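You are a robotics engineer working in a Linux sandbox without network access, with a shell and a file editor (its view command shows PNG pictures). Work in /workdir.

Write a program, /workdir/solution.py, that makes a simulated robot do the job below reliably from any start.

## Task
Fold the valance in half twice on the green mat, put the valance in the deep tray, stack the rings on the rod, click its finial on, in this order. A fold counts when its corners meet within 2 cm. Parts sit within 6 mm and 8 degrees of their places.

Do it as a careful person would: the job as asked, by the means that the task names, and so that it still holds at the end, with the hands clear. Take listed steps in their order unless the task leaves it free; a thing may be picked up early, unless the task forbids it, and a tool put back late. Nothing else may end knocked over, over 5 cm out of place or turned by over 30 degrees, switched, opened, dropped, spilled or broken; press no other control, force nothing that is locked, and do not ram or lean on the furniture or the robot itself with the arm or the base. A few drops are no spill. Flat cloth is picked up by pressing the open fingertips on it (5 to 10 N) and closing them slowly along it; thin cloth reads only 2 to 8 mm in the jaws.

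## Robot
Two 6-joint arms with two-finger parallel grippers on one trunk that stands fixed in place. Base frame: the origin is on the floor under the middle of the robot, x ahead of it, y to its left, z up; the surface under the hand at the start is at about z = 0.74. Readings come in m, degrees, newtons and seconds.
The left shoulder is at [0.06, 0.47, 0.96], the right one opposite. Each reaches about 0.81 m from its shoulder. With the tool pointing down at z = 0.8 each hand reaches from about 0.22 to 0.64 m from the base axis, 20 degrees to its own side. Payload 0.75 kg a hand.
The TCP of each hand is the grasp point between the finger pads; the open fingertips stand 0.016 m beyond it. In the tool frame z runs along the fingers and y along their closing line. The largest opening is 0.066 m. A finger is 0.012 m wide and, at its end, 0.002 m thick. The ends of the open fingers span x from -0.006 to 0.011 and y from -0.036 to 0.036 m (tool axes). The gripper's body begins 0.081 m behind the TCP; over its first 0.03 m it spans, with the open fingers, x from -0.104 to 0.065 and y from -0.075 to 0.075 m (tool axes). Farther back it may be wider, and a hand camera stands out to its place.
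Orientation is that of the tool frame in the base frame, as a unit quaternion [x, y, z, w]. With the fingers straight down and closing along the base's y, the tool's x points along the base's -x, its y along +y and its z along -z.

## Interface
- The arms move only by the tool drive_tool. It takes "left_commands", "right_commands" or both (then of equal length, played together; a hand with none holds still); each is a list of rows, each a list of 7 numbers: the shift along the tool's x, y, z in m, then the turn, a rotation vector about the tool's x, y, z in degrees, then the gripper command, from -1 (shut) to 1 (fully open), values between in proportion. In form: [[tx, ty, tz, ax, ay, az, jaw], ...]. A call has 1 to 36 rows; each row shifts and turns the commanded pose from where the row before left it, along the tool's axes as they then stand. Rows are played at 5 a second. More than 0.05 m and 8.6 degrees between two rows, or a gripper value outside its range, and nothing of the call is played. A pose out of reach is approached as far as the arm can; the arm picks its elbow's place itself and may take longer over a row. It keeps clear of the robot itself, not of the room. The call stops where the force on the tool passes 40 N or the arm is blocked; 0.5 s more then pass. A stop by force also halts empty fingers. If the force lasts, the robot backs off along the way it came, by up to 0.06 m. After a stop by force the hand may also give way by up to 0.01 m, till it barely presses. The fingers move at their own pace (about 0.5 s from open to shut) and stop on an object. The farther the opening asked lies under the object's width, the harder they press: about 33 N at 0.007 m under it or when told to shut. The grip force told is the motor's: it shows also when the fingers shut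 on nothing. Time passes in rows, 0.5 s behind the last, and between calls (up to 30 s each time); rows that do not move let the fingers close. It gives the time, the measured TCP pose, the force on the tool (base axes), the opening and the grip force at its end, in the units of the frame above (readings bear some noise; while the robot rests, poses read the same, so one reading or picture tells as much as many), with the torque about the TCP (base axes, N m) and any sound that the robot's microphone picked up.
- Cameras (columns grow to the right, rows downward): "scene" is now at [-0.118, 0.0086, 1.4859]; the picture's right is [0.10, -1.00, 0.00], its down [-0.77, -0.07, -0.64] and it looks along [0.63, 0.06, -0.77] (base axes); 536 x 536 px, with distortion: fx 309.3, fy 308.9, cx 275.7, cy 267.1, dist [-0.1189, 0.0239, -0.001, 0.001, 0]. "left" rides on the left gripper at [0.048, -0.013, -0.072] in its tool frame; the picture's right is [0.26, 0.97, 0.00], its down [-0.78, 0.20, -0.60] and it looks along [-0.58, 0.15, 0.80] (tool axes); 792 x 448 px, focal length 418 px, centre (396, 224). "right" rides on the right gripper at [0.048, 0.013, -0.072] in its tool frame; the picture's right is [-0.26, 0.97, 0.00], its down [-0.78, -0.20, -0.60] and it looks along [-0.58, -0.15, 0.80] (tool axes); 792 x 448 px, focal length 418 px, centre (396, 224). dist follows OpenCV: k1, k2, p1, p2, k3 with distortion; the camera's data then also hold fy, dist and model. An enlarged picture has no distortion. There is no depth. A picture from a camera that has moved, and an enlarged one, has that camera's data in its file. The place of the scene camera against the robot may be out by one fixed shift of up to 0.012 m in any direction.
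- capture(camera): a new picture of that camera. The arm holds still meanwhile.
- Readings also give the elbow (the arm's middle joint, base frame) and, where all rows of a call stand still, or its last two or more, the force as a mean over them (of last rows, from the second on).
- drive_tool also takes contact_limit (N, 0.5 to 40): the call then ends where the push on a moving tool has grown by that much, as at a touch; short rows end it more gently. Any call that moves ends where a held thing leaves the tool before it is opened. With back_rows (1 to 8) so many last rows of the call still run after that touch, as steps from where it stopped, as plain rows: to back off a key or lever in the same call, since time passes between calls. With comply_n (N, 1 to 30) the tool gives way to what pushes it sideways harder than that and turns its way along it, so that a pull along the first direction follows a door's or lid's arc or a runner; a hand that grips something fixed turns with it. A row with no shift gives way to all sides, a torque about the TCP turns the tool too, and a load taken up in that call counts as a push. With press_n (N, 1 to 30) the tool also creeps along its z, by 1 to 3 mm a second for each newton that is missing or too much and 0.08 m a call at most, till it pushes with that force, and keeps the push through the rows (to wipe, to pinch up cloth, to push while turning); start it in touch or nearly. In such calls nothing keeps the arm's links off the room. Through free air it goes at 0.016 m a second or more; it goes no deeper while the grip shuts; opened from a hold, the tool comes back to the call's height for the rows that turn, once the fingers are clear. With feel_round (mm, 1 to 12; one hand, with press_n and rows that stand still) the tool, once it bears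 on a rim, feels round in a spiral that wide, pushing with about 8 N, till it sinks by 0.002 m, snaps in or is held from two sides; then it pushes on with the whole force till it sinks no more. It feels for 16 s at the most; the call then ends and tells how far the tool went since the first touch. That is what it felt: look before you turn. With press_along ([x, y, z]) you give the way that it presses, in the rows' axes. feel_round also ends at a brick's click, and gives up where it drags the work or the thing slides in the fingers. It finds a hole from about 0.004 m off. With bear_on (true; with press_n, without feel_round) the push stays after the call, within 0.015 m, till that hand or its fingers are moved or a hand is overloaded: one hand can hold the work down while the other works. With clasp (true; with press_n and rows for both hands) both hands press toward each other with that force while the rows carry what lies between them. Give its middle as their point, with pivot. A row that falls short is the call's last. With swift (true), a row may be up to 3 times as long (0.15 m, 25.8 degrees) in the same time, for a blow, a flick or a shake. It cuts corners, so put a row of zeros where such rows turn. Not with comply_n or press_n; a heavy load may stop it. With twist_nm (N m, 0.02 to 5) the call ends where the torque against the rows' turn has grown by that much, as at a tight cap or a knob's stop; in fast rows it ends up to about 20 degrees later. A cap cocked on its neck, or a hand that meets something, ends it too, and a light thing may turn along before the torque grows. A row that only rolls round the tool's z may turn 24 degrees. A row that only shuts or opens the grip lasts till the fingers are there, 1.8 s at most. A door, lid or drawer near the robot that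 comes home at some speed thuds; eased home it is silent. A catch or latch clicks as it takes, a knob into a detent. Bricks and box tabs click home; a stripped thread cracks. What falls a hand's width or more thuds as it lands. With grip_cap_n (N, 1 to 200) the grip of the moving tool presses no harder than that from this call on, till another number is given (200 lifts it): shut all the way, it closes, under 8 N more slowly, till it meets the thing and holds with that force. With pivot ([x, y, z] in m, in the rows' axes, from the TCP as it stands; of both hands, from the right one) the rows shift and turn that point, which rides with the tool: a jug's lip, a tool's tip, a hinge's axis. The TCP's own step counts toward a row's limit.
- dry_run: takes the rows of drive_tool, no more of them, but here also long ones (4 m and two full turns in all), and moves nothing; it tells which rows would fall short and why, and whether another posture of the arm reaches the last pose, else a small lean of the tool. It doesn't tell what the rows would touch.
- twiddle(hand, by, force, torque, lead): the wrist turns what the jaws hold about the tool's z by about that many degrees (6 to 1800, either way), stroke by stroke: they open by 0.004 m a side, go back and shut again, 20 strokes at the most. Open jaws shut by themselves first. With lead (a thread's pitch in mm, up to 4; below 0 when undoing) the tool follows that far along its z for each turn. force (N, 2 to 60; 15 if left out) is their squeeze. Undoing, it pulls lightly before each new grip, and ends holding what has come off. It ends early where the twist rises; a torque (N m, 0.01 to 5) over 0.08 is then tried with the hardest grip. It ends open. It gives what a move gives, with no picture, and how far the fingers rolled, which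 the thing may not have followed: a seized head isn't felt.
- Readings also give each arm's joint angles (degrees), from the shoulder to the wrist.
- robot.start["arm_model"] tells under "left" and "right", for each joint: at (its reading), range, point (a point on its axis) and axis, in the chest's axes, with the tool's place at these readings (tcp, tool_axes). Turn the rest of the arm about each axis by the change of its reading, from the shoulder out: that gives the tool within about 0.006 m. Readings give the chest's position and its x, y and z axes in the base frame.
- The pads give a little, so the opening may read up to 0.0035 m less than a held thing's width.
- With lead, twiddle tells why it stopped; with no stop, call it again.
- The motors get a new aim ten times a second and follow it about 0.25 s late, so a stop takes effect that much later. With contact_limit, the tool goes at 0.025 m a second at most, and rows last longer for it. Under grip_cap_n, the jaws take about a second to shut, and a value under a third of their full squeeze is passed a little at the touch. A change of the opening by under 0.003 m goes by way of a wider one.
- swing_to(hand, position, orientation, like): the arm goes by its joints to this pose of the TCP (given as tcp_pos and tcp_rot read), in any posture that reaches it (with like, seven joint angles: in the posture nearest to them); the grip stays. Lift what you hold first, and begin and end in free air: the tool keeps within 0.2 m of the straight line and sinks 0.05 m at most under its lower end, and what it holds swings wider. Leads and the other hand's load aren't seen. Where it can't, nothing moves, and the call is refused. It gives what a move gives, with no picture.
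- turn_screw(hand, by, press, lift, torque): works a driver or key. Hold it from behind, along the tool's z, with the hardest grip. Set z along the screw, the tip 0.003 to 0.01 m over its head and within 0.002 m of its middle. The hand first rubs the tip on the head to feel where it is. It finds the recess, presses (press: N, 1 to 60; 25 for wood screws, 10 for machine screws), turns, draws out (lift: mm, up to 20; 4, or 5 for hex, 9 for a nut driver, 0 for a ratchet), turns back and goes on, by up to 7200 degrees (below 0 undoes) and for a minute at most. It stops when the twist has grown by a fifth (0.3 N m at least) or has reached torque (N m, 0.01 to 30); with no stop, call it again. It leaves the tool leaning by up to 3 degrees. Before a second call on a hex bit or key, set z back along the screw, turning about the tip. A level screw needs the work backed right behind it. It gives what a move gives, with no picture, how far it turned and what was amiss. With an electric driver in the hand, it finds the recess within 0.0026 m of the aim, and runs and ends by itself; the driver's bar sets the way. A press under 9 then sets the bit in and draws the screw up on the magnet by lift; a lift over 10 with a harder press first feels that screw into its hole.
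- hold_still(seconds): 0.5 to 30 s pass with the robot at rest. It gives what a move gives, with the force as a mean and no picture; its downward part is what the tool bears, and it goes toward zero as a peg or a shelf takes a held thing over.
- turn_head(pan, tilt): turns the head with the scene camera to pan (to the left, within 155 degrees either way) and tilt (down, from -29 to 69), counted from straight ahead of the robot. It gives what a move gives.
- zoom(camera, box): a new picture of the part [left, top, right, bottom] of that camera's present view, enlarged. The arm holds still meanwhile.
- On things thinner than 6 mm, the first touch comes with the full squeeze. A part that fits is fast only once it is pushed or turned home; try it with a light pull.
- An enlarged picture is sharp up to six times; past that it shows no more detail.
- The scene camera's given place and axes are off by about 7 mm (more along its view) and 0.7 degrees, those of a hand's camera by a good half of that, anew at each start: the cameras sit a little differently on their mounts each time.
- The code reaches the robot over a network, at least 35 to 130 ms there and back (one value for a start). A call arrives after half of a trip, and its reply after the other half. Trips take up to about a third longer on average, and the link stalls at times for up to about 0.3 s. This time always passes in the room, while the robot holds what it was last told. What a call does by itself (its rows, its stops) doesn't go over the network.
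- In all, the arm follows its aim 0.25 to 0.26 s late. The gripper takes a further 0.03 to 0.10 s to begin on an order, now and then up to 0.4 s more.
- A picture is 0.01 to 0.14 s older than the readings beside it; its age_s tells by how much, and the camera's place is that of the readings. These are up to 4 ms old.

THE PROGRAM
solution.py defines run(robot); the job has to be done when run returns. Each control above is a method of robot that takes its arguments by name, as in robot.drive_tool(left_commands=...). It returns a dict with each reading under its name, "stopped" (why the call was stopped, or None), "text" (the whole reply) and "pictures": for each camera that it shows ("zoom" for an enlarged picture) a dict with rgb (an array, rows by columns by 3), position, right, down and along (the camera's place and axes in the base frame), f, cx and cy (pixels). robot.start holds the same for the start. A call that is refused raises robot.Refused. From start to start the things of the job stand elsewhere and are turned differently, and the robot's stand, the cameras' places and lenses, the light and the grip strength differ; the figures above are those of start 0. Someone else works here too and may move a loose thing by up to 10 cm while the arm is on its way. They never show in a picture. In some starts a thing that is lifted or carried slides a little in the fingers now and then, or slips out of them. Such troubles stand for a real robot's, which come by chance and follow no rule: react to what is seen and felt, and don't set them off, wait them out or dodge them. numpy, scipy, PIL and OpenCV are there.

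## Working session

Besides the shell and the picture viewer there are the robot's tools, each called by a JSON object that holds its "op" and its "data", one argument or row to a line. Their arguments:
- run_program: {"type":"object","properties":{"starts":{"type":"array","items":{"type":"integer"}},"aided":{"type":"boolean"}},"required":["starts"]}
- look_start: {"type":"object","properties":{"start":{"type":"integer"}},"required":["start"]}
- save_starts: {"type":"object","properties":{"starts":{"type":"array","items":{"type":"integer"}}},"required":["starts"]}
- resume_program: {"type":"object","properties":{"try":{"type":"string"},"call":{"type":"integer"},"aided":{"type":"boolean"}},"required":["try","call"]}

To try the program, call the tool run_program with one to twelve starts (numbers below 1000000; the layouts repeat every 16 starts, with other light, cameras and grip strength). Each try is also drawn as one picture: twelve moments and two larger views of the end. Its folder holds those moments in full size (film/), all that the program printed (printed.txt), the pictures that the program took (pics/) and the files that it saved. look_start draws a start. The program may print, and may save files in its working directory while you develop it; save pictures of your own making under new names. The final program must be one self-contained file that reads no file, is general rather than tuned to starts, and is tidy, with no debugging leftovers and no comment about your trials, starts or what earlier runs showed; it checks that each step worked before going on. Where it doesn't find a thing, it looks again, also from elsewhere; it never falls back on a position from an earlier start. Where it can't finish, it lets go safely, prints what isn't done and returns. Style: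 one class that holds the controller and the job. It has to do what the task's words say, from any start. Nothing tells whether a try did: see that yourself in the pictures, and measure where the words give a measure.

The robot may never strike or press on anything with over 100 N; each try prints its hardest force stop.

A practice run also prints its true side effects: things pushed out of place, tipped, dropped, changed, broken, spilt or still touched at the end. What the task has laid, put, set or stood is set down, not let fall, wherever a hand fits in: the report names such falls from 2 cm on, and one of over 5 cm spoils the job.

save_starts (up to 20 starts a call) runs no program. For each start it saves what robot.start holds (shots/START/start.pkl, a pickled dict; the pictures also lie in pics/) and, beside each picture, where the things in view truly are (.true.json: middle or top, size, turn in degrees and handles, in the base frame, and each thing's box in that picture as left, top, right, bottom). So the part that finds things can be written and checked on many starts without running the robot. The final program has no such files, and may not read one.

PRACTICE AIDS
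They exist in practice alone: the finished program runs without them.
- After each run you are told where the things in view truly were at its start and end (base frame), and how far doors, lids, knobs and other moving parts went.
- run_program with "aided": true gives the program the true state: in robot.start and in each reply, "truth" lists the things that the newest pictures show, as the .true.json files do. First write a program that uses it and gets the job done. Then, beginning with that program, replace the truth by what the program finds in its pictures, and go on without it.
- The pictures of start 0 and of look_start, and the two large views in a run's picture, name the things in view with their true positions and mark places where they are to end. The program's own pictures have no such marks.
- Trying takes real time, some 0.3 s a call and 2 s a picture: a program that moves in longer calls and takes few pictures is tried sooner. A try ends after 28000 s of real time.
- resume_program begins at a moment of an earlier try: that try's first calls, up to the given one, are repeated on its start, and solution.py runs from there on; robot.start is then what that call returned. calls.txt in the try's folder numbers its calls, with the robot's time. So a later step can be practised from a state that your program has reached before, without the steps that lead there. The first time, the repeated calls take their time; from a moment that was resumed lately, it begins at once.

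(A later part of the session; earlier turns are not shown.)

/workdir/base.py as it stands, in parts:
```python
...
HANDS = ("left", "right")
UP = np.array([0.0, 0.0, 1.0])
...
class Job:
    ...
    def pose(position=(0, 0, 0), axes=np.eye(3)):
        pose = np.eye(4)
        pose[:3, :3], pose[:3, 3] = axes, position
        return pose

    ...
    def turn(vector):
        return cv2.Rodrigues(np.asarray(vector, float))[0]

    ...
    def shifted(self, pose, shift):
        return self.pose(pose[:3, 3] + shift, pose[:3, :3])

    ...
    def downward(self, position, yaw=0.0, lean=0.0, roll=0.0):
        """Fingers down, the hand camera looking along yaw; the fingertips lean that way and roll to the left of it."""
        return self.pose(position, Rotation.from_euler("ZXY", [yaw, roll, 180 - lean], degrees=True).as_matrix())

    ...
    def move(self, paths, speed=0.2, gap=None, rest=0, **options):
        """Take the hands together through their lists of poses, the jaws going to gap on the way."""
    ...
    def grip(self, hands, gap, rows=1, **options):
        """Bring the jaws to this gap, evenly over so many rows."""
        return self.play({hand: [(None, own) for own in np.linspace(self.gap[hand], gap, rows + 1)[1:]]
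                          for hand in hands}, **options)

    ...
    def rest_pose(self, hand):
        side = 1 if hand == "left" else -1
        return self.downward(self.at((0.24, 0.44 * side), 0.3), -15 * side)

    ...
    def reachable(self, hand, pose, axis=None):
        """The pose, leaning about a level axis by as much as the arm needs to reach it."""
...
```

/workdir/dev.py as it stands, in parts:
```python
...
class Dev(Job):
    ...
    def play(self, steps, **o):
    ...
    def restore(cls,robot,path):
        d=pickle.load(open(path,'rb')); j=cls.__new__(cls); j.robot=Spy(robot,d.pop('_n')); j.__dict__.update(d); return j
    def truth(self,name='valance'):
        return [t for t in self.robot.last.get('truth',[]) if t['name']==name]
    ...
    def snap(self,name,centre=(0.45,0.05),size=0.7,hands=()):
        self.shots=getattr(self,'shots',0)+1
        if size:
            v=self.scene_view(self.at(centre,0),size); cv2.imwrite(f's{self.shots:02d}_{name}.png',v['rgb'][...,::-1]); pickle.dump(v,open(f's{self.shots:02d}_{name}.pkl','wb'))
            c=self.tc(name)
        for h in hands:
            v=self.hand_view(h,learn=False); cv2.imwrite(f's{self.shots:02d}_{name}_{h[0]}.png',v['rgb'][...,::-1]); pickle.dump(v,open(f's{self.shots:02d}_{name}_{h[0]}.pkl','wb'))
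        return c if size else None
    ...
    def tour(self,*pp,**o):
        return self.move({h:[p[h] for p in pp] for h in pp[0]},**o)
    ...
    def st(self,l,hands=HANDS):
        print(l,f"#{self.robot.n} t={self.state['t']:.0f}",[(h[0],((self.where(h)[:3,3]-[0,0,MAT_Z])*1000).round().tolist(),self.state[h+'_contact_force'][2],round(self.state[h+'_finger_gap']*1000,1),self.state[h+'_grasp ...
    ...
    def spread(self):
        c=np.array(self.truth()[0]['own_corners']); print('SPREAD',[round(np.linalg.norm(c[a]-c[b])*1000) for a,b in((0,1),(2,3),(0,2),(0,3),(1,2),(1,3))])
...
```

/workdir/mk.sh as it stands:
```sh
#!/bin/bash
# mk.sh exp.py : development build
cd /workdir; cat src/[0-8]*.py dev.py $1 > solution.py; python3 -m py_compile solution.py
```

```bash
cd /workdir; cat dev.py; for f in e15.py e16.py e21.py e23.py; do echo "#### $f"; cat $f; done; cat sheet.py tools.py
```

```text
# ---- development harness
import pickle, time, os
np.set_printoptions(precision=1, suppress=True, linewidth=200)
class Spy:
    def __init__(s, r, n=0): s.r=r; s.n=n; s.start=r.start; s.Refused=r.Refused; s.last=r.start
    def __getattr__(s, k):
        f=getattr(s.r,k)
        def g(**kw):
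            s.n+=1; s.last=f(**kw); return s.last
        return g
class Dev(Job):
    verbose=True
    def play(self, steps, **o):
        t0=time.time()
        ok=super().play(steps, **o)
        if self.verbose or not ok:
            for h in steps:
                w=self.where(h); g=self.goal[h]
                print(f"#{self.robot.n} t={self.state['t']:.0f} ({time.time()-t0:.0f}s) {h[0]} n={len(steps[h])} at",(w[:3,3]-[0,0,MAT_Z])*1000,'err',(w-g)[:3,3]*1000,np.degrees(self.turn_of(w[:3,:3]@g[:3,:3].T)),'F',self.state[h+'_contact_force'],f"gap {self.state[h+'_finger_gap']*1000:.1f} {self.state[h+'_grasp_force']}",o or '',self.state['stopped'] or '')
        extra=[l for l in self.state['text'].split('\n') if not l.startswith(('t:','left_','right_','chest','head pan','left joints allow','right joints allow','stops so far','stopped in'))]
        if extra: print('    TEXT',extra)
        return ok
    def checkpoint(self,name):
        d={k:v for k,v in self.__dict__.items() if k not in('robot',)}
        d['_n']=self.robot.n
        pickle.dump(d,open(f'ck_{name}.pkl','wb')); print('CHECKPOINT',name,'call',self.robot.n)
    @classmethod
    def restore(cls,robot,path):
        d=pickle.load(open(path,'rb')); j=cls.__new__(cls); j.robot=Spy(robot,d.pop('_n')); j.__dict__.update(d); return j
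    def truth(self,name='valance'):
        return [t for t in self.robot.last.get('truth',[]) if t['name']==name]
    def off(self):
        return np.r_[(self.phase-[0.002,0.0275]+0.025)%0.05-0.025,0]
    def tc(self,label=''):
        t=self.truth()
        if not t: return None
        c=np.array(t[0]['own_corners'])+self.off()
        print('TRUTH',label,((c-[0,0,MAT_Z])*1000).round().astype(int).tolist(),'top',t[0]['top_z'],'open',t[0].get('lies_open'),{k:v for k,v in t[0].items() if k not in('name','centre','corners','top_z','own_corners','lies_open','box')} or '')
        return c
    def snap(self,name,centre=(0.45,0.05),size=0.7,hands=()):
        self.shots=getattr(self,'shots',0)+1
        if size:
            v=self.scene_view(self.at(centre,0),size); cv2.imwrite(f's{self.shots:02d}_{name}.png',v['rgb'][...,::-1]); pickle.dump(v,open(f's{self.shots:02d}_{name}.pkl','wb'))
            c=self.tc(name)
        for h in hands:
            v=self.hand_view(h,learn=False); cv2.imwrite(f's{self.shots:02d}_{name}_{h[0]}.png',v['rgb'][...,::-1]); pickle.dump(v,open(f's{self.shots:02d}_{name}_{h[0]}.pkl','wb'))
        return c if size else None
    def report(self):
        for h in HANDS:
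            e=self.errors[h]; print(h,len(self.sightings[h]),h in self.tip_pixels,np.degrees(e[:6]),e[6:9]*1e3,np.degrees(e[9:11]),e[11:13]*1e3,e[13:16]*1e3,np.degrees(e[16:]))
        print('phase',self.phase*1000,'scene',self.head['pose'][:3,:3]@self.scene_error[:3,3]*1000,np.degrees(self.turn_of(self.scene_error[:3,:3])))
    def pair(self,x,h,w,lean=20,tilt=0,y=0.0,turn=0):
        d=np.array([-np.sin(np.radians(turn)),np.cos(np.radians(turn))])
        return {hd:self.downward(self.at(np.array([x,y])+s*w/2*d,h),turn-90*s,lean,tilt*s) for hd,s in zip(HANDS,(1,-1))}
    def tour(self,*pp,**o):
        return self.move({h:[p[h] for p in pp] for h in pp[0]},**o)
    def ptest(self,name,V,lift=0.1,back=0.03,hrel=0.006,pics=True):
        # V[hand]=(a,b,phi,opening,depth)
        c=self.tc('before'); P={}; K={'left':3,'right':0}
        u=self.unit(c[3][:2]-c[0][:2]); f=np.array([u[1],-u[0]]); y0=np.degrees(np.arctan2(f[1],f[0]))
        for h,(a,b,phi,g,d) in V.items():
            s=1 if h=='left' else -1
            P[h]=(c[K[h]][:2]+a*f-s*b*u,y0+s*(phi if phi<70 else phi-180))
        at=lambda z,x=0:{h:self.downward(self.at(p+x*f,z[h] if isinstance(z,dict) else z),yaw) for h,(p,yaw) in P.items()}
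        v=self.verbose; self.verbose=False
        self.tour(at(0.06)); self.play({h:[(at(0.02)[h],V[h][3])]*2 for h in V})
        self.move(at({h:-V[h][4] for h in V}),speed=0.05)
        def rel(l):
            c=np.array(self.truth()[0]['own_corners'])+self.off()
            for h in V:
                w=self.where(h)[:3,3]; d=c[K[h]]-w; s=1 if h=='left' else -1
                print(f"{name} {h[0]} {l:6s} corner-tip",np.array([d[:2]@f,-s*d[:2]@u,d[2]])*1000,'tip h',round((w[2]-MAT_Z)*1000,1),'Fz',self.state[h+'_contact_force'][2],f"gap {self.state[h+'_finger_gap']*1000:.1f}",self.state[h+'_grasp_force'])
        self.robot.capture(camera='scene'); rel('down')
        if not self.grip(list(V),0.0,6): self.grip(list(V),0.0,2)
        self.move(at(lift,back),speed=0.1)
        self.snap(name,(0.4,0),0,V); self.robot.capture(camera='scene'); rel('lifted')
        self.tour(at(0.04,0.005),at(hrel),speed=0.1)
        self.grip(list(V),0.03,3); w={h:self.where(h)[:3,3] for h in V}
        self.move(at(0.12),speed=0.15)
        self.robot.capture(camera='scene'); c=np.array(self.truth()[0]['own_corners'])+self.off()
        for h in V:
            d=c[K[h]]-w[h]; s=1 if h=='left' else -1; print(f"{name} {h[0]} landed corner-tip",np.array([d[:2]@f,-s*d[:2]@u,c[K[h]][2]-MAT_Z])*1000)
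        self.verbose=v
    def ends(self,mid,heading,h,span,roll=0):
        f=np.array([np.cos(np.radians(heading)),np.sin(np.radians(heading))]); out={}
        for hd,s in zip(HANDS,(1,-1)):
            R=self.turn(np.radians(heading)*UP)@self.held[hd]
            inward=self.unit(f-s*self.left_of(f)); R=self.turn(np.radians(roll)*np.cross(np.r_[inward,0],UP))@R
            out[hd]=self.reachable(hd,self.pose(self.at(np.array(mid)+s*span/2*self.left_of(f),h),R))
        return out
    def take(self,heading):
        self.held={h:self.turn(-np.radians(heading)*UP)@self.goal[h][:3,:3] for h in HANDS}
        return np.linalg.norm((self.goal['left']-self.goal['right'])[:2,3])
    def rel(self,label,pairs):
        self.robot.capture(camera='scene'); c=np.array(self.truth()[0]['own_corners'])+self.off()
        print(label,[(h[0],k,((c[k]-self.where(h)[:3,3])*1000).round().tolist()) for h,k in pairs])
    def landed(self,label,pairs,f):
        c=np.array(self.truth()[0]['own_corners'])+self.off(); u=self.left_of(f)
        print(label,'top-bottom (along, inward, up)',[(np.array([(c[a]-c[b])[:2]@f,-s*(c[a]-c[b])[:2]@u,(c[a]-c[b])[2]])*1000).round().tolist() for (a,b),s in zip(pairs,(1,-1))])
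    def bar(self,mid,heading,h,span,roll=0):
        f=np.array([np.cos(np.radians(heading)),np.sin(np.radians(heading))]); out={}
        for hd,s in zip(HANDS,(1,-1)):
            R=self.turn(np.radians(roll)*np.r_[self.left_of(f),0])@self.turn(np.radians(heading)*UP)@self.held[hd]
            out[hd]=self.reachable(hd,self.pose(self.at(np.array(mid)+s*span/2*self.left_of(f),h),R))
        return out
    def pleat(self,holds,gap=0.04,z=-0.002,lean=0,cap=8):
        P={h:self.across(h,self.at(p,z[h] if isinstance(z,dict) else z),c,lean) for h,(p,c) in holds.items()}
        self.move({h:[self.shifted(p,k*UP) for k in (0.09,0.03)] for h,p in P.items()},gap=gap)
        self.move(P,speed=0.05); self.st('down',holds)
        if not self.grip(list(P),0.003,6,grip_cap_n=200): self.grip(list(P),0.003,2)
        self.grip(list(P),0.0,3,grip_cap_n=cap); self.st('shut',holds)
    def st(self,l,hands=HANDS):
        print(l,f"#{self.robot.n} t={self.state['t']:.0f}",[(h[0],((self.where(h)[:3,3]-[0,0,MAT_Z])*1000).round().tolist(),self.state[h+'_contact_force'][2],round(self.state[h+'_finger_gap']*1000,1),self.state[h+'_grasp_force']) for h in hands])
    def along(self,o,corner,way,dist,inset):
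        i=np.linalg.norm(o-corner,axis=1).argmin(); o=np.roll(o,-i,axis=0)
        if way<0: o=np.roll(o[::-1],1,axis=0)
        o=ndimage.gaussian_filter1d(o[:len(o)//2],8,axis=0,mode='nearest'); o[0]=corner
        s=np.r_[0,np.cumsum(np.linalg.norm(np.diff(o,axis=0),axis=1))]
        P=lambda d:np.array([np.interp(d,s,o[:,k]) for k in (0,1)])
        t=self.unit(P(dist+0.03)-P(dist-0.03))
        return P(dist)+way*inset*self.left_of(t),t
    def pleat2(self,P,gap=0.04,cap=8):
        self.move({h:[self.shifted(p,k*UP) for k in (0.09,0.03)] for h,p in P.items()},gap=gap)
        self.move(P,speed=0.05); self.st('down',P)
        if not self.grip(list(P),0.003,6,grip_cap_n=200): self.grip(list(P),0.003,2)
        self.grip(list(P),0.0,3,grip_cap_n=cap); self.st('shut',P)
    def spread(self):
        c=np.array(self.truth()[0]['own_corners']); print('SPREAD',[round(np.linalg.norm(c[a]-c[b])*1000) for a,b in((0,1),(2,3),(0,2),(0,3),(1,2),(1,3))])
    def straddle(self,holds,gap=0.042,tilt=5,z=-0.002,lean=0,cap=8,rows=7):
        # holds: hand -> (edge, inward, depth)
        def at(h,g):
            edge,inward,depth=holds[h]
            P=self.across(h,self.at(edge+(depth-gap/2)*inward,0),inward,lean)
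            R=self.turn(np.radians(tilt)*np.cross(np.r_[inward,0],UP))@P[:3,:3]
            ax=R[:,1]*np.sign(R[:2,1]@inward)
            return self.pose(self.at(edge+(depth-g)*inward,z+0.005*np.linalg.norm(P[:2,2]))+g/2*ax,R)
        self.move({h:[self.shifted(at(h,gap),k*UP) for k in (0.09,0.03)] for h in holds},gap=gap)
        self.move({h:at(h,gap) for h in holds},speed=0.05); self.st('down',holds)
        self.grip(list(holds),gap,1,grip_cap_n=200)
        if not self.shut({h:at(h,0.004) for h in holds},0.004,rows): self.shut({h:at(h,0.004) for h in holds},0.004,2)
        self.grip(list(holds),0.0,3,grip_cap_n=cap); self.st('shut',holds)
    def scoop(self,holds,gap=0.046,dz=0.005,z=0.0005,lean=0,cap=12,most=30,rows=8):
        def at(h,g):
            edge,inward,depth=holds[h]
            P=self.across(h,self.at(edge+(depth-gap/2)*inward,0),inward,lean)
            tilt=min(np.radians(most),np.arcsin(min(1,dz/g)))
            R=self.turn(tilt*np.cross(np.r_[inward,0],UP))@P[:3,:3]
            ax=R[:,1]*np.sign(R[:2,1]@inward)
            return self.pose(self.at(edge+(depth-g*np.cos(tilt))*inward,z+0.005*np.linalg.norm(P[:2,2]))+g/2*ax,R)
        self.move({h:[self.shifted(at(h,gap),k*UP) for k in (0.09,0.03)] for h in holds},gap=gap,grip_cap_n=200)
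        self.move({h:at(h,gap) for h in holds},speed=0.05); self.st('down',holds)
        G=gap*(0.005/gap)**(np.arange(1,rows+1)/rows)
        if not self.play({h:[(at(h,g),g) for g in G] for h in holds}): self.play({h:[(at(h,0.005),0.005)]*2 for h in holds})
        self.grip(list(holds),0.0,3,grip_cap_n=cap); self.st('shut',holds)
#### e15.py
def run(robot):
    j=Dev.restore(robot,'/workdir/runs/007_start0/ck_cal.pkl'); j.verbose=False
    C,B=np.array([0.423,0.083]),np.array([0.329,-0.189])
    e,f=np.array([0.92,0.39]),np.array([-0.24,0.97])
    j.pleat({'left':(C+[0.032,-0.028],np.array([1.0,0])),'right':(B+0.028*e+0.024*f,f)},gap=0.036,z={'left':0.002,'right':-0.002})
    j.held={'left':j.downward((0,0,0),-90)[:3,:3],'right':j.downward((0,0,0),90)[:3,:3]}
    print(j.goal['right'])
    j.move({h:j.shifted(j.goal[h],0.08*UP) for h in HANDS},speed=0.12); j.st('lift')
    y=0.035; span=0.285
    j.tour(j.bar((0.40,y),-30,0.25,0.26),j.bar((0.30,y),0,0.48,0.275))
    j.tour(j.bar((0.215,y),0,0.50,span),speed=0.1,rest=5); j.st('hang'); j.snap('hang',(0.35,0.03),0.9)
    j.checkpoint('hang')
    j.tour(j.bar((0.235,y),0,0.46,span),j.bar((0.33,y),0,0.385,span),j.bar((0.55,y),0,0.17,span),j.bar((0.66,y),0,0.06,span),j.bar((0.70,y),0,0.02,span),speed=0.15)
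    j.st('laid'); j.snap('laid',(0.48,0.03),0.7); print(j.goal['left'],j.state['left_joint angles'],j.state['right_joint angles'])
    j.grip(HANDS,0.024,2)
    j.move({h:j.shifted(j.goal[h],[0.01,0,0.06]) for h in HANDS},speed=0.12)
    j.tour(j.bar((0.6,y),0,0.15,span),{h:j.rest_pose(h) for h in HANDS})
    j.snap('flat',(0.48,0.03),0.65)
    j.checkpoint('flat')
#### e16.py
def run(robot):
    j=Dev.restore(robot,'/workdir/runs/020_start0/ck_flat.pkl'); j.verbose=False
    k=j.see_cloth((0.5,0.04),0.65); o=k['outline']
    A,D=j.extreme(o,(-1,-1)),j.extreme(o,(-1,1)); print(A*1000,D*1000)
    H={'left':j.along(o,D,-1,0.2385,0.016),'right':j.along(o,A,1,0.2385,0.016)}; print([np.r_[v]*1000 for v in H.values()])
    j.pleat(H,gap=0.04)
    u=j.unit(H['left'][0]-H['right'][0]); hd=np.degrees(np.arctan2(-u[0],u[1]))
    span=j.take(hd)+0.004; y=0.035
    j.tour(j.bar((0.5,y),0,0.10,span),j.bar((0.45,y),0,0.27,span),speed=0.15)
    j.st('lift'); j.snap('lift',(0.55,0.03),0.8,HANDS)
    j.tour(j.bar((0.225,y),0,0.25,span),speed=0.15,rest=4)
    j.tour(j.bar((0.24,y),0,0.225,span),j.bar((0.35,y),0,0.14,span),j.bar((0.45,y),0,0.045,span),j.bar((0.48,y),0,0.012,span),speed=0.12)
    j.grip(HANDS,0.024,2)
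    j.tour(j.bar((0.515,y),0,0.02,span),j.bar((0.515,y),0,0.1,span),speed=0.1)
    j.move({h:j.rest_pose(h) for h in HANDS})
    j.snap('done',(0.42,0.03),0.5); j.landed('done',((3,2),(0,1)),np.array([1.,0]))
    j.checkpoint('fold1')
#### e21.py
def run(robot):
    j=Dev.restore(robot,'/workdir/runs/021_start0/ck_fold1.pkl'); j.verbose=False
    n,f=np.array([0.2485,0.0303]),np.array([0.4916,0.035]); d=j.unit(f-n)
    hd=np.degrees(np.arctan2(*d[::-1]))
    R=lambda s,z:j.downward(j.at(n+s*d,z),hd+180)
    L=j.downward(j.at(f-0.018*d,-0.002),hd); L=j.reachable('left',L,-L[:3,1])
    j.move({'left':j.downward(j.at((0.45,0.2),0.15),0),'right':[j.downward(j.at((0.3,-0.1),0.15),120)][0]})
    j.move({'right':[R(0.03,0.08),R(0.03,0.03)]},gap=0.04); j.move({'right':R(0.03,0.001)},speed=0.05); j.st('on')
    j.move({'right':R(0.062,0.001)},speed=0.03); j.st('dragged')
    j.move({'right':[R(0.062,0.025),R(0.015,0.03)]},speed=0.1)
    pass
    j.pleat2({'left':L,'right':R(0.015,-0.002)},gap=0.04)
    j.snap('shut',(0,0),0,HANDS)
    if min(j.state[h+"_finger_gap"] for h in HANDS)<0.0005: return
    span=j.take(hd-90)+0.002; m=(j.goal['left']+j.goal['right'])[:2,3]/2; print(span)
    j.tour(j.bar(m,hd-90,0.10,span),j.bar(m,-90,0.20,span),speed=0.12)
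    j.st('lift'); j.snap('lift',(0.45,0.03),0.7,HANDS)
    x=m[0]+0.0
    j.tour(j.bar((x,0.13),-90,0.185,span),speed=0.12,rest=4); j.st('hang')
    j.checkpoint('hang')
    j.tour(j.bar((x,0.118),-90,0.16,span),j.bar((x,0.04),-90,0.10,span),j.bar((x,-0.02),-90,0.045,span),j.bar((x,-0.05),-90,0.014,span),speed=0.1)
    j.st('laid'); j.snap('laid',(0.4,0.03),0.5)
    j.grip(HANDS,0.028,2)
    j.tour(j.bar((x,-0.08),-90,0.025,span),j.bar((x,-0.08),-90,0.1,span),speed=0.1)
    j.move({'left':j.downward(j.at((0.45,0.25),0.15),0),'right':j.downward(j.at((0.3,-0.15),0.15),120)})
    j.move({h:j.rest_pose(h) for h in HANDS})
    j.snap('done',(0.4,0.03),0.4); j.spread()
    j.checkpoint('fold2')
#### e23.py
def run(robot):
    j=Dev.restore(robot,'/workdir/runs/028_start0/ck_fold2.pkl'); j.verbose=False
    J=np.array([0.494,-0.058]); inward=j.unit(np.array([0.26,0.112])-J); h='right'
    j.scoop({h:(J,inward,0.040)},gap=0.054)
    j.snap('shut',(0,0),0,[h])
    G=j.goal[h]; T=np.array([0.425,-0.344]); R=j.turn(np.radians(-12)*UP)@G[:3,:3]
    w=(j.turn(np.radians(-12)*UP)@np.r_[-inward,0])[:2]
    j.move({h:j.shifted(G,np.r_[0.01*inward,0.06])},speed=0.1); j.st('lift',[h]); j.snap('l1',(0.38,0.0),0.45)
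    j.checkpoint('held')
    j.move({h:j.shifted(G,np.r_[0.04*inward,0.15])},speed=0.12); j.snap('l2',(0.42,0.0),0.6)
    j.move({h:j.shifted(G,np.r_[0.12*inward,0.31])},speed=0.12); j.snap('l3',(0.5,0.0),0.7)
    j.move({h:j.pose(j.at(T-0.14*w,0.30),R)},speed=0.15,rest=4)
    j.move({h:[j.pose(j.at(T+a*w,z),R) for a,z in ((-0.125,0.255),(0.0,0.16),(0.09,0.06),(0.115,0.02))]},speed=0.1); j.snap('laid',T,0.45)
    j.shut({h:j.shifted(j.goal[h],np.r_[0.012*w,0])},0.03,3)
    j.move({h:j.shifted(j.goal[h],[0,0,0.1])},speed=0.1)
    j.move({h:j.downward(j.at((0.3,-0.05),0.25),45)})
    j.snap('done',T,0.45); j.spread()
import sys,glob,cv2,numpy as np,os
run=sorted(glob.glob(f'/workdir/runs/{sys.argv[1]}*'))[-1]; pat=sys.argv[2] if len(sys.argv)>2 else 's*.png'; H=int(sys.argv[3]) if len(sys.argv)>3 else 400
fs=sorted(sum((glob.glob(run+'/'+p) for p in pat.split(',')),[])); rows=[[]]; W=1900
for f in fs:
    im=cv2.imread(f); k=H/im.shape[0]*(1 if im.shape[1]<1.3*im.shape[0] else 0.8); im=cv2.resize(im,None,fx=k,fy=k,interpolation=cv2.INTER_AREA if k<1 else cv2.INTER_CUBIC)
    im=cv2.copyMakeBorder(im,0,max(0,H-im.shape[0]),0,2,0)[:H]
    cv2.putText(im,os.path.basename(f)[:-4],(4,16),0,0.55,(0,255,255),2)
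    if sum(x.shape[1] for x in rows[-1])+im.shape[1]>W: rows.append([])
    rows[-1].append(im)
rows=[np.hstack(r) for r in rows]; W=max(r.shape[1] for r in rows)
cv2.imwrite('/workdir/v/t.png',np.vstack([cv2.copyMakeBorder(r,0,0,0,W-r.shape[1],0) for r in rows])); print(run,len(fs))
import numpy as np, cv2, json, pickle, glob
from scipy.spatial.transform import Rotation as Rot
np.set_printoptions(precision=4, suppress=True, linewidth=160)
def loadpic(path):
    p=json.load(open(path.replace('.png','.json')))
    p={k:(np.array(v) if isinstance(v,list) else v) for k,v in p.items()}
    p['rgb']=cv2.imread(path)[...,::-1].copy()
    return p
def project(p,P):
    d=np.asarray(P,float)-p['position']
    z=d@p['along']; x=d@p['right']/z; y=d@p['down']/z
    if p.get('dist') is not None:
        k1,k2,p1,p2,k3=p['dist']; r=x*x+y*y; g=1+k1*r+k2*r*r+k3*r**3
        x,y=x*g+2*p1*x*y+p2*(r+2*x*x), y*g+p1*(r+2*y*y)+2*p2*x*y
    return np.stack([p['f']*x+p['cx'],p.get('fy',p['f'])*y+p['cy']],-1)
def top(p,x0,x1,y0,y1,res=0.001,z=0.74):
    X,Y=np.meshgrid(np.arange(x1,x0,-res),np.arange(y1,y0,-res),indexing='ij')
    uv=project(p,np.stack([X,Y,0*X+z],-1)).astype(np.float32)-0.5
    return cv2.remap(p['rgb'],uv[...,0],uv[...,1],cv2.INTER_CUBIC)
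def save(name,rgb): cv2.imwrite('/workdir/v/'+name+'.png',rgb[...,::-1] if rgb.ndim==3 else rgb)
```

View /workdir/start0/pics/000_scene.png

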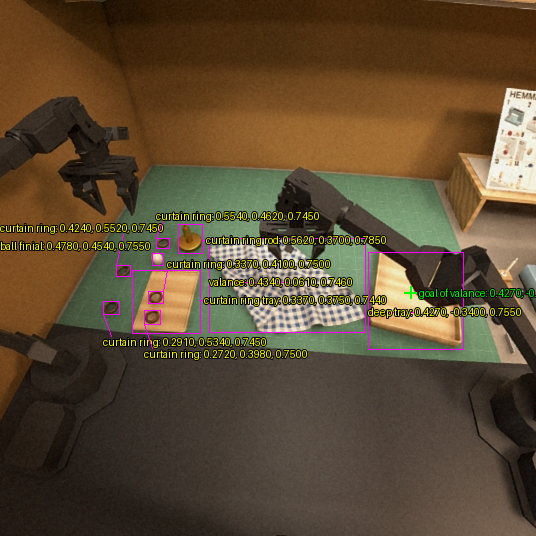

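```bash
cd /workdir; python3 sheet.py 030 's*.png' 450; ls runs; cat shots/0/*scene*.true.json 2>/dev/null | head -c 5000; ls shots/0 shots/0/pics; nproc; free -g
```

```text
/workdir/runs/030_start0 6
002_start0
003_start0
003_start9
004_start0
005_start0
006_start21
006_start38
007_start0
008_start0
009_start0
010_start0
011_start0
012_start0
013_start0
014_start0
015_start0
016_start0
017_start0
018_start0
019_start0
020_start0
021_start0
022_start0
023_start0
024_start0
025_start0
026_start0
027_start0
028_start0
029_start0
030_start0
shots/0:
pics
start.pkl

shots/0/pics:
000_left.json
000_left.png
000_left.true.json
000_right.json
000_right.png
000_right.true.json
000_scene.json
000_scene.png
000_scene.true.json
2
               total        used        free      shared  buff/cache   available
Mem:               3           0           3           0           0           3
Swap:              0           0           0
```

View /workdir/v/t.png

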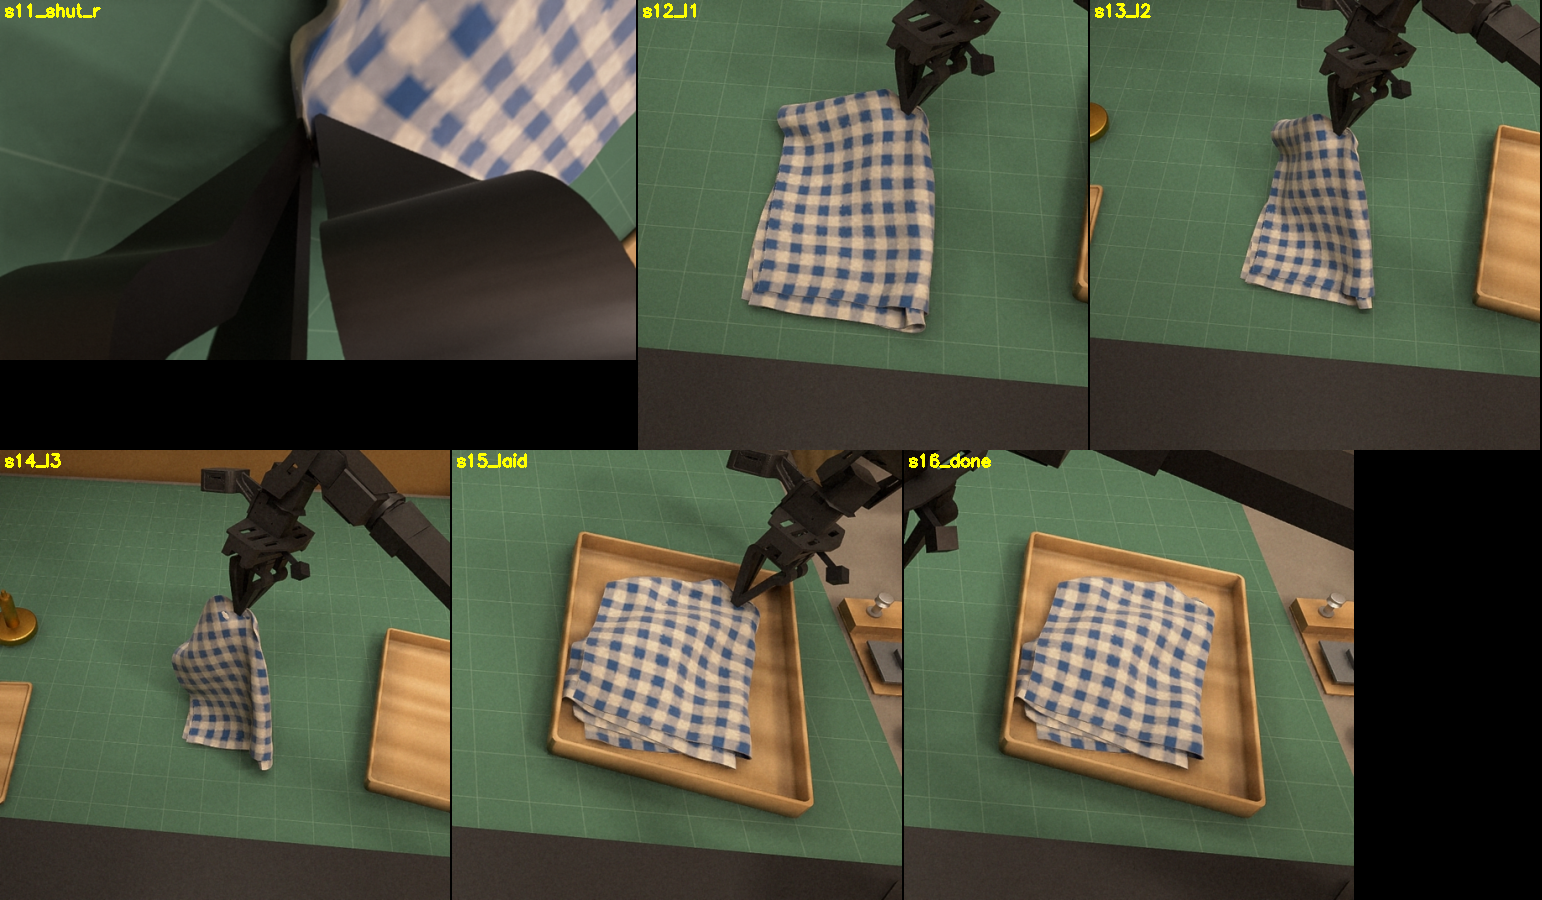

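```bash
cd /workdir; cat >> dev.py <<'E'
    def scoop2(self,holds,gap=0.046,dz=0.005,z=0.0005,cap=12,most=30,rows=8):
        # holds: hand -> (edge, inward, depth, yaw)
        def at(h,g):
            edge,inward,depth,yaw=holds[h]
            tilt=min(np.radians(most),np.arcsin(min(1,dz/g)))
            P=self.downward(self.at(edge+(depth-gap/2)*inward,0),yaw)
            ax=P[:3,1]*np.sign(np.cross(P[:3,3]-self.shoulder[h],UP)@P[:3,1])
            P=self.reachable(h,P,ax)
            R=self.turn(tilt*np.cross(np.r_[inward,0],UP))@P[:3,:3]
            ax=R[:,1]*np.sign(R[:2,1]@inward)
            return self.pose(self.at(edge+(depth-g*np.cos(tilt))*inward,z+0.005*np.linalg.norm(P[:2,2]))+g/2*ax,R)
        self.move({h:[self.shifted(at(h,gap),k*UP) for k in (0.09,0.03)] for h in holds},gap=gap,grip_cap_n=200)
        self.move({h:at(h,gap) for h in holds},speed=0.05); self.st('down',holds)
        G=gap*(0.005/gap)**(np.arange(1,rows+1)/rows)
        if not self.play({h:[(at(h,g),g) for g in G] for h in holds}): self.play({h:[(at(h,0.005),0.005)]*2 for h in holds})
        self.grip(list(holds),0.0,3,grip_cap_n=cap); self.st('shut',holds)
E
cat > e24.py <<'E'
def run(robot):
    j=Dev.restore(robot,'/workdir/runs/028_start0/ck_fold2.pkl'); j.verbose=False
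    j.snap('before',(0.38,0.02),0.35); j.spread()
    y=np.array([0,1.])
    j.move({'left':j.downward(j.at((0.3,0.15),0.15),-120),'right':j.downward(j.at((0.45,-0.2),0.15),0)})
    j.scoop2({'left':(np.array([0.275,-0.062]),y,0.030,180),'right':(np.array([0.475,-0.060]),y,0.030,0)},gap=0.044,most=12)
    j.snap('shut',(0,0),0,HANDS)
    def bar(yy,h,tilt=0):
        return {hd:j.reachable(hd,j.downward(j.at((x,yy),h),yaw)) for hd,x,yaw in (('left',0.274,180),('right',0.476,0))}
    j.tour(bar(-0.02,0.08),bar(0.06,0.20),speed=0.1,rest=3); j.st('hang'); j.snap('hang',(0.45,0.03),0.6,HANDS)
    j.tour(bar(0.05,0.16),bar(-0.03,0.10),bar(-0.09,0.045),bar(-0.12,0.014),speed=0.1); j.st('laid')
    j.grip(HANDS,0.028,2)
    j.tour(bar(-0.15,0.025),bar(-0.15,0.1),speed=0.1)
    j.move({'left':j.downward(j.at((0.3,0.15),0.15),-120),'right':j.downward(j.at((0.45,-0.3),0.15),0)})
    j.move({h:j.rest_pose(h) for h in HANDS})
    j.snap('done',(0.4,-0.04),0.4); j.spread()
E
./mk.sh e24.py
```

```text
(no output)
```

{"op": "resume_program", "data": {
  "try": "028_start0",
  "call": 73,
  "aided": true
}}

```text
start 0: the program ran to its end; ended at 146 s after 18 calls; force stops 0; side effects: none; picture: runs/031_start0/film.png
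truly, at the start (base frame, m): valance middle [0.434, 0.061, 0.746], its own corners [[0.379, 0.039, 0.742], [0.331, -0.185, 0.745], [0.425, 0.087, 0.754], [0.553, 0.305, 0.742]], 60% lying open; green mat top [0.612, 0.069, 0.74], turned -90.0 degrees; order tray top [0.427, -0.34, 0.745], turned -102.0 degrees; curtain ring rod middle [0.562, 0.37, 0.785], turned -88.0 degrees; curtain ring middle [0.291, 0.534, 0.745], turned 118.0 degrees; curtain ring middle [0.272, 0.398, 0.75], turned 27.0 degrees; curtain ring middle [0.337, 0.41, 0.75], turned -87.0 degrees; curtain ring middle [0.424, 0.552, 0.745], turned 167.0 degrees; curtain ring middle [0.554, 0.462, 0.745], turned -69.0 degrees; ball finial middle [0.478, 0.454, 0.755], turned -60.0 degrees; curtain ring tray middle [0.337, 0.375, 0.744], turned -87.0 degrees; deep tray middle [0.427, -0.34, 0.755], turned -102.0 degrees
truly, at the end (base frame, m): valance middle [0.382, -0.058, 0.744], its own corners [[0.278, 0.042, 0.741], [0.273, 0.032, 0.743], [0.268, 0.036, 0.744], [0.27, 0.015, 0.747]], 26% lying open; green mat top [0.612, 0.069, 0.74], turned -90.0 degrees; order tray top [0.427, -0.34, 0.745], turned -102.0 degrees; curtain ring rod middle [0.562, 0.37, 0.785], turned -88.0 degrees; curtain ring middle [0.291, 0.534, 0.745], turned 118.0 degrees; curtain ring middle [0.272, 0.398, 0.75], turned 27.0 degrees; curtain ring middle [0.337, 0.41, 0.75], turned -87.0 degrees; curtain ring middle [0.424, 0.552, 0.745], turned 167.0 degrees; curtain ring middle [0.554, 0.462, 0.745], turned -69.0 degrees; ball finial middle [0.478, 0.454, 0.755], turned -60.0 degrees; curtain ring tray middle [0.337, 0.375, 0.744], turned -87.0 degrees; hem guide middle [0.275, -0.614, 0.748], turned -90.0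 degrees; bobbin case middle [0.35, -0.57, 0.747], turned -90.0 degrees; deep tray middle [0.427, -0.34, 0.755], turned -102.0 degrees; wound bobbin middle [0.35, -0.64, 0.746], turned -90.0 degrees; bobbin cover middle [0.445, -0.575, 0.758], turned -90.0 degrees
TRUTH before [[266, 118, 1], [258, 108, 3], [256, 110, 4], [268, 106, 6]] top 0.767 open 0.26 
SPREAD [13, 13, 13, 13, 3, 11]
down #77 t=124 [('l', [274.0, -52.0, 2.0], 1.0, 44.3, 0.1), ('r', [475.0, -50.0, 4.0], 3.1, 44.6, 0.7)]
shut #79 t=129 [('l', [275.0, -38.0, 5.0], 2.4, 6.2, 11.4), ('r', [476.0, -30.0, 4.0], 2.8, 3.5, 12.5)]
hang #82 t=133 [('l', [274.0, 60.0, 199.0], 0.4, 4.9, 10.8), ('r', [477.0, 63.0, 202.0], -1.9, 3.5, 12.3)]
TRUTH hang [[284, 53, 23], [279, 59, 38], [282, 60, 37], [280, 68, 65]] top 0.968 open 0.06 
laid #86 t=137 [('l', [277.0, -121.0, 14.0], 0.7, 4.9, 11.3), ('r', [475.0, -119.0, 12.0], -0.4, 3.5, 11.7)]
TRUTH done [[276, 38, 1], [271, 28, 3], [266, 32, 4], [268, 11, 7]] top 0.767 open 0.26 
SPREAD [11, 21, 12, 29, 6, 18]
```

```bash
cd /workdir; python3 sheet.py 031 's*.png' 450
```

```text
/workdir/runs/031_start0 7
```

View /workdir/v/t.png

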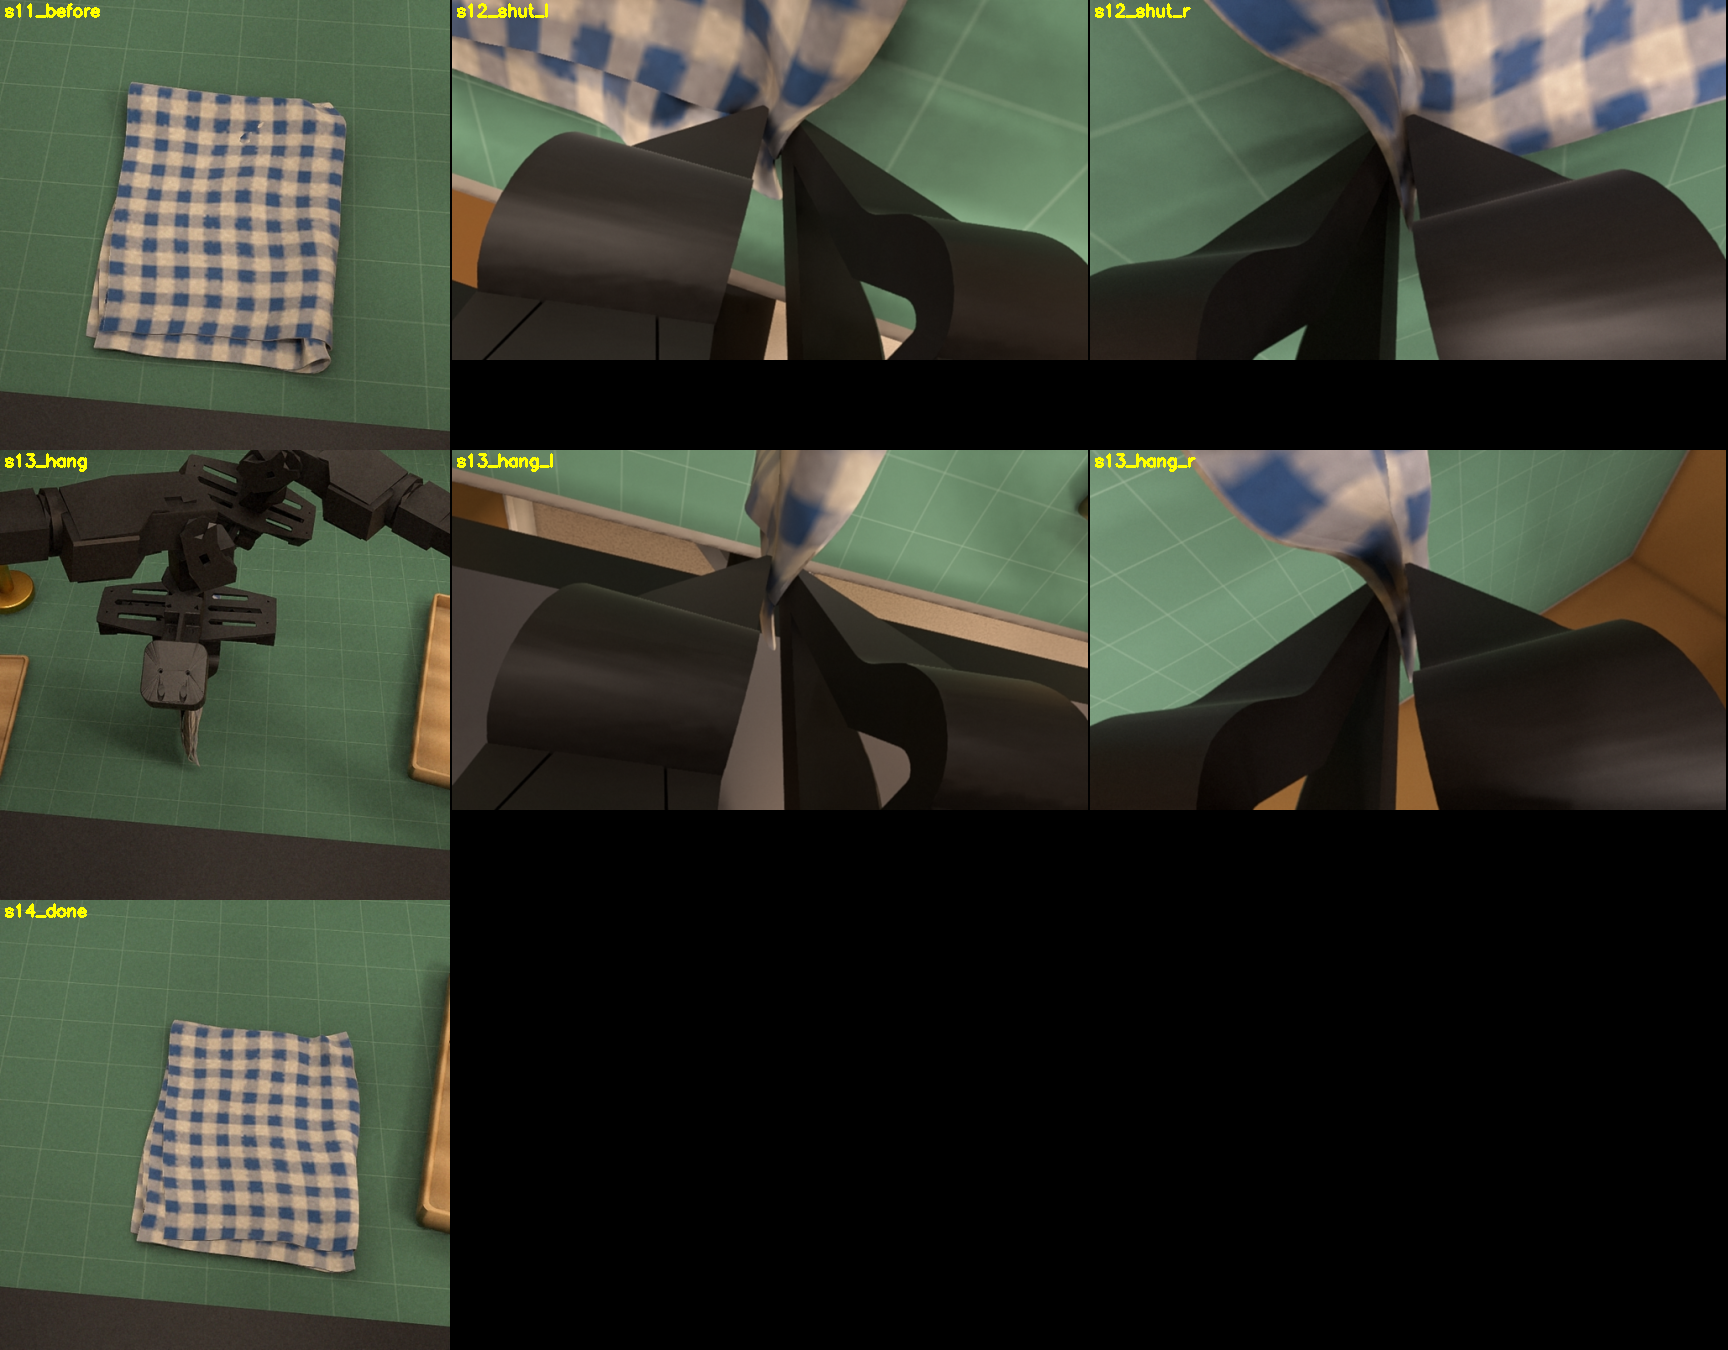

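```bash
cd /workdir; cat shots/0/pics/000_scene.true.json | python3 -c "
import json,sys
for t in json.load(sys.stdin): print(t)" | cut -c1-400
cat > e25.py <<'E'
def run(robot):
    j=Dev.restore(robot,'/workdir/runs/028_start0/ck_fold2.pkl'); j.verbose=True
    T=np.array([0.425,-0.344]); u=np.array([np.sin(np.radians(12)),np.cos(np.radians(12))])
    P=lambda p,h,yaw=-12:j.downward(j.at(p,h),yaw)
    w=T+0.1175*u
    j.move({'right':[P(w,0.12),P(w,0.05)]},gap=0.03)
    j.move({'right':P(w,0.016)},speed=0.08)
    j.grip(['right'],0.0,3,grip_cap_n=200)
    j.move({'right':P(w+[-0.03,0.12],0.016,0)},speed=0.08,rest=2)
    j.grip(['right'],0.03,2)
    j.move({'right':P(w+[-0.03,0.12],0.1,0)},speed=0.1)
    j.move({'right':j.rest_pose('right')})
    j.snap('done',(0.4,-0.15),0.6); print(j.truth('deep tray'),j.truth('order tray'))
E
./mk.sh e25.py
```

```text
time_s
things
```

{"op": "resume_program", "data": {
  "try": "028_start0",
  "call": 73,
  "aided": true
}}

```text
start 0: the program ran to its end; ended at 130 s after 8 calls; force stops 0; side effects: none; picture: runs/032_start0/film.png
truly, at the start (base frame, m): valance middle [0.434, 0.061, 0.746], its own corners [[0.379, 0.039, 0.742], [0.331, -0.185, 0.745], [0.425, 0.087, 0.754], [0.553, 0.305, 0.742]], 60% lying open; green mat top [0.612, 0.069, 0.74], turned -90.0 degrees; order tray top [0.427, -0.34, 0.745], turned -102.0 degrees; curtain ring rod middle [0.562, 0.37, 0.785], turned -88.0 degrees; curtain ring middle [0.291, 0.534, 0.745], turned 118.0 degrees; curtain ring middle [0.272, 0.398, 0.75], turned 27.0 degrees; curtain ring middle [0.337, 0.41, 0.75], turned -87.0 degrees; curtain ring middle [0.424, 0.552, 0.745], turned 167.0 degrees; curtain ring middle [0.554, 0.462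, 0.745], turned -69.0 degrees; ball finial middle [0.478, 0.454, 0.755], turned -60.0 degrees; curtain ring tray middle [0.337, 0.375, 0.744], turned -87.0 degrees; deep tray middle [0.427, -0.34, 0.755], turned -102.0 degrees
truly, at the end (base frame, m): valance middle [0.376, 0.029, 0.745], its own corners [[0.268, 0.122, 0.741], [0.26, 0.112, 0.743], [0.258, 0.114, 0.744], [0.27, 0.11, 0.746]], 26% lying open; green mat top [0.612, 0.069, 0.74], turned -90.0 degrees; order tray top [0.423, -0.224, 0.745], turned -91.0 degrees; curtain ring rod middle [0.562, 0.37, 0.785], turned -88.0 degrees; curtain ring middle [0.291, 0.534, 0.745], turned 118.0 degrees; curtain ring middle [0.272, 0.398, 0.75], turned 27.0 degrees; curtain ring middle [0.337, 0.41, 0.75], turned -87.0 degrees; curtain ring middle [0.424, 0.552, 0.745], turned 167.0 degrees; curtain ring middle [0.554, 0.462, 0.745], turned -69.0 degrees; ball finial middle [0.478, 0.454, 0.755], turned -60.0 degrees; curtain ring tray middle [0.337, 0.375, 0.744], turned -87.0 degrees; hem guide middle [0.275, -0.614, 0.748], turned -90.0 degrees; bobbin case middle [0.35, -0.57, 0.747], turned -90.0 degrees; wound bobbin middle [0.35, -0.64, 0.746], turned -90.0 degrees; bobbin cover middle [0.445, -0.575, 0.758], turned -90.0 degrees; thread guide post middle [0.51, -0.57, 0.766], turned -90.0 degrees
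#74 t=119 (3s) r n=11 at [ 445.9 -227.    51.2] err [-3.5  2.1  1.2] [-0.   0.1 -0. ] F [-0.4, -0.3, -0.3] gap 30.2 0.0  
#75 t=120 (1s) r n=3 at [ 447.6 -229.2   14.9] err [-1.8 -0.2 -1.1] [-0.3 -0.   0.4] F [-0.6, -0.6, 0.6] gap 30.2 0.1  
#76 t=121 (2s) r n=3 at [ 446.3 -229.6   13. ] err [-3.1 -0.5 -3. ] [-0.4  0.3  0.3] F [-0.7, -0.2, 3.0] gap 4.6 32.7 {'grip_cap_n': 200} 
#77 t=124 (4s) r n=10 at [ 418.7 -110.8   13.5] err [-0.7 -1.7 -2.5] [-0.4  0.5 -0.7] F [-2.5, -3.8, -0.6] gap 4.6 32.6  
#78 t=125 (2s) r n=2 at [ 418.2 -107.9   14.8] err [-1.2  1.2 -1.2] [-0.3  0.4 -0.2] F [-1.7, -1.1, 0.8] gap 29.7 0.0  
#79 t=127 (2s) r n=5 at [ 420.5 -108.1  100.5] err [1.  1.  0.5] [-0.3 -0.3  0.2] F [0.0, 0.6, -0.7] gap 29.7 0.0  
#80 t=130 (3s) r n=11 at [ 239.4 -438.6  302.2] err [-0.6  1.4  2.2] [-0.3 -0.4 -0.1] F [-0.3, -0.5, -0.2] gap 29.7 0.1  
TRUTH done [[266, 118, 1], [258, 108, 3], [256, 110, 4], [268, 106, 6]] top 0.767 open 0.26 
[] [{'name': 'order tray', 'top': [0.423, -0.224, 0.745], 'size': [0.23, 0.29], 'yaw': -91.0}]
```

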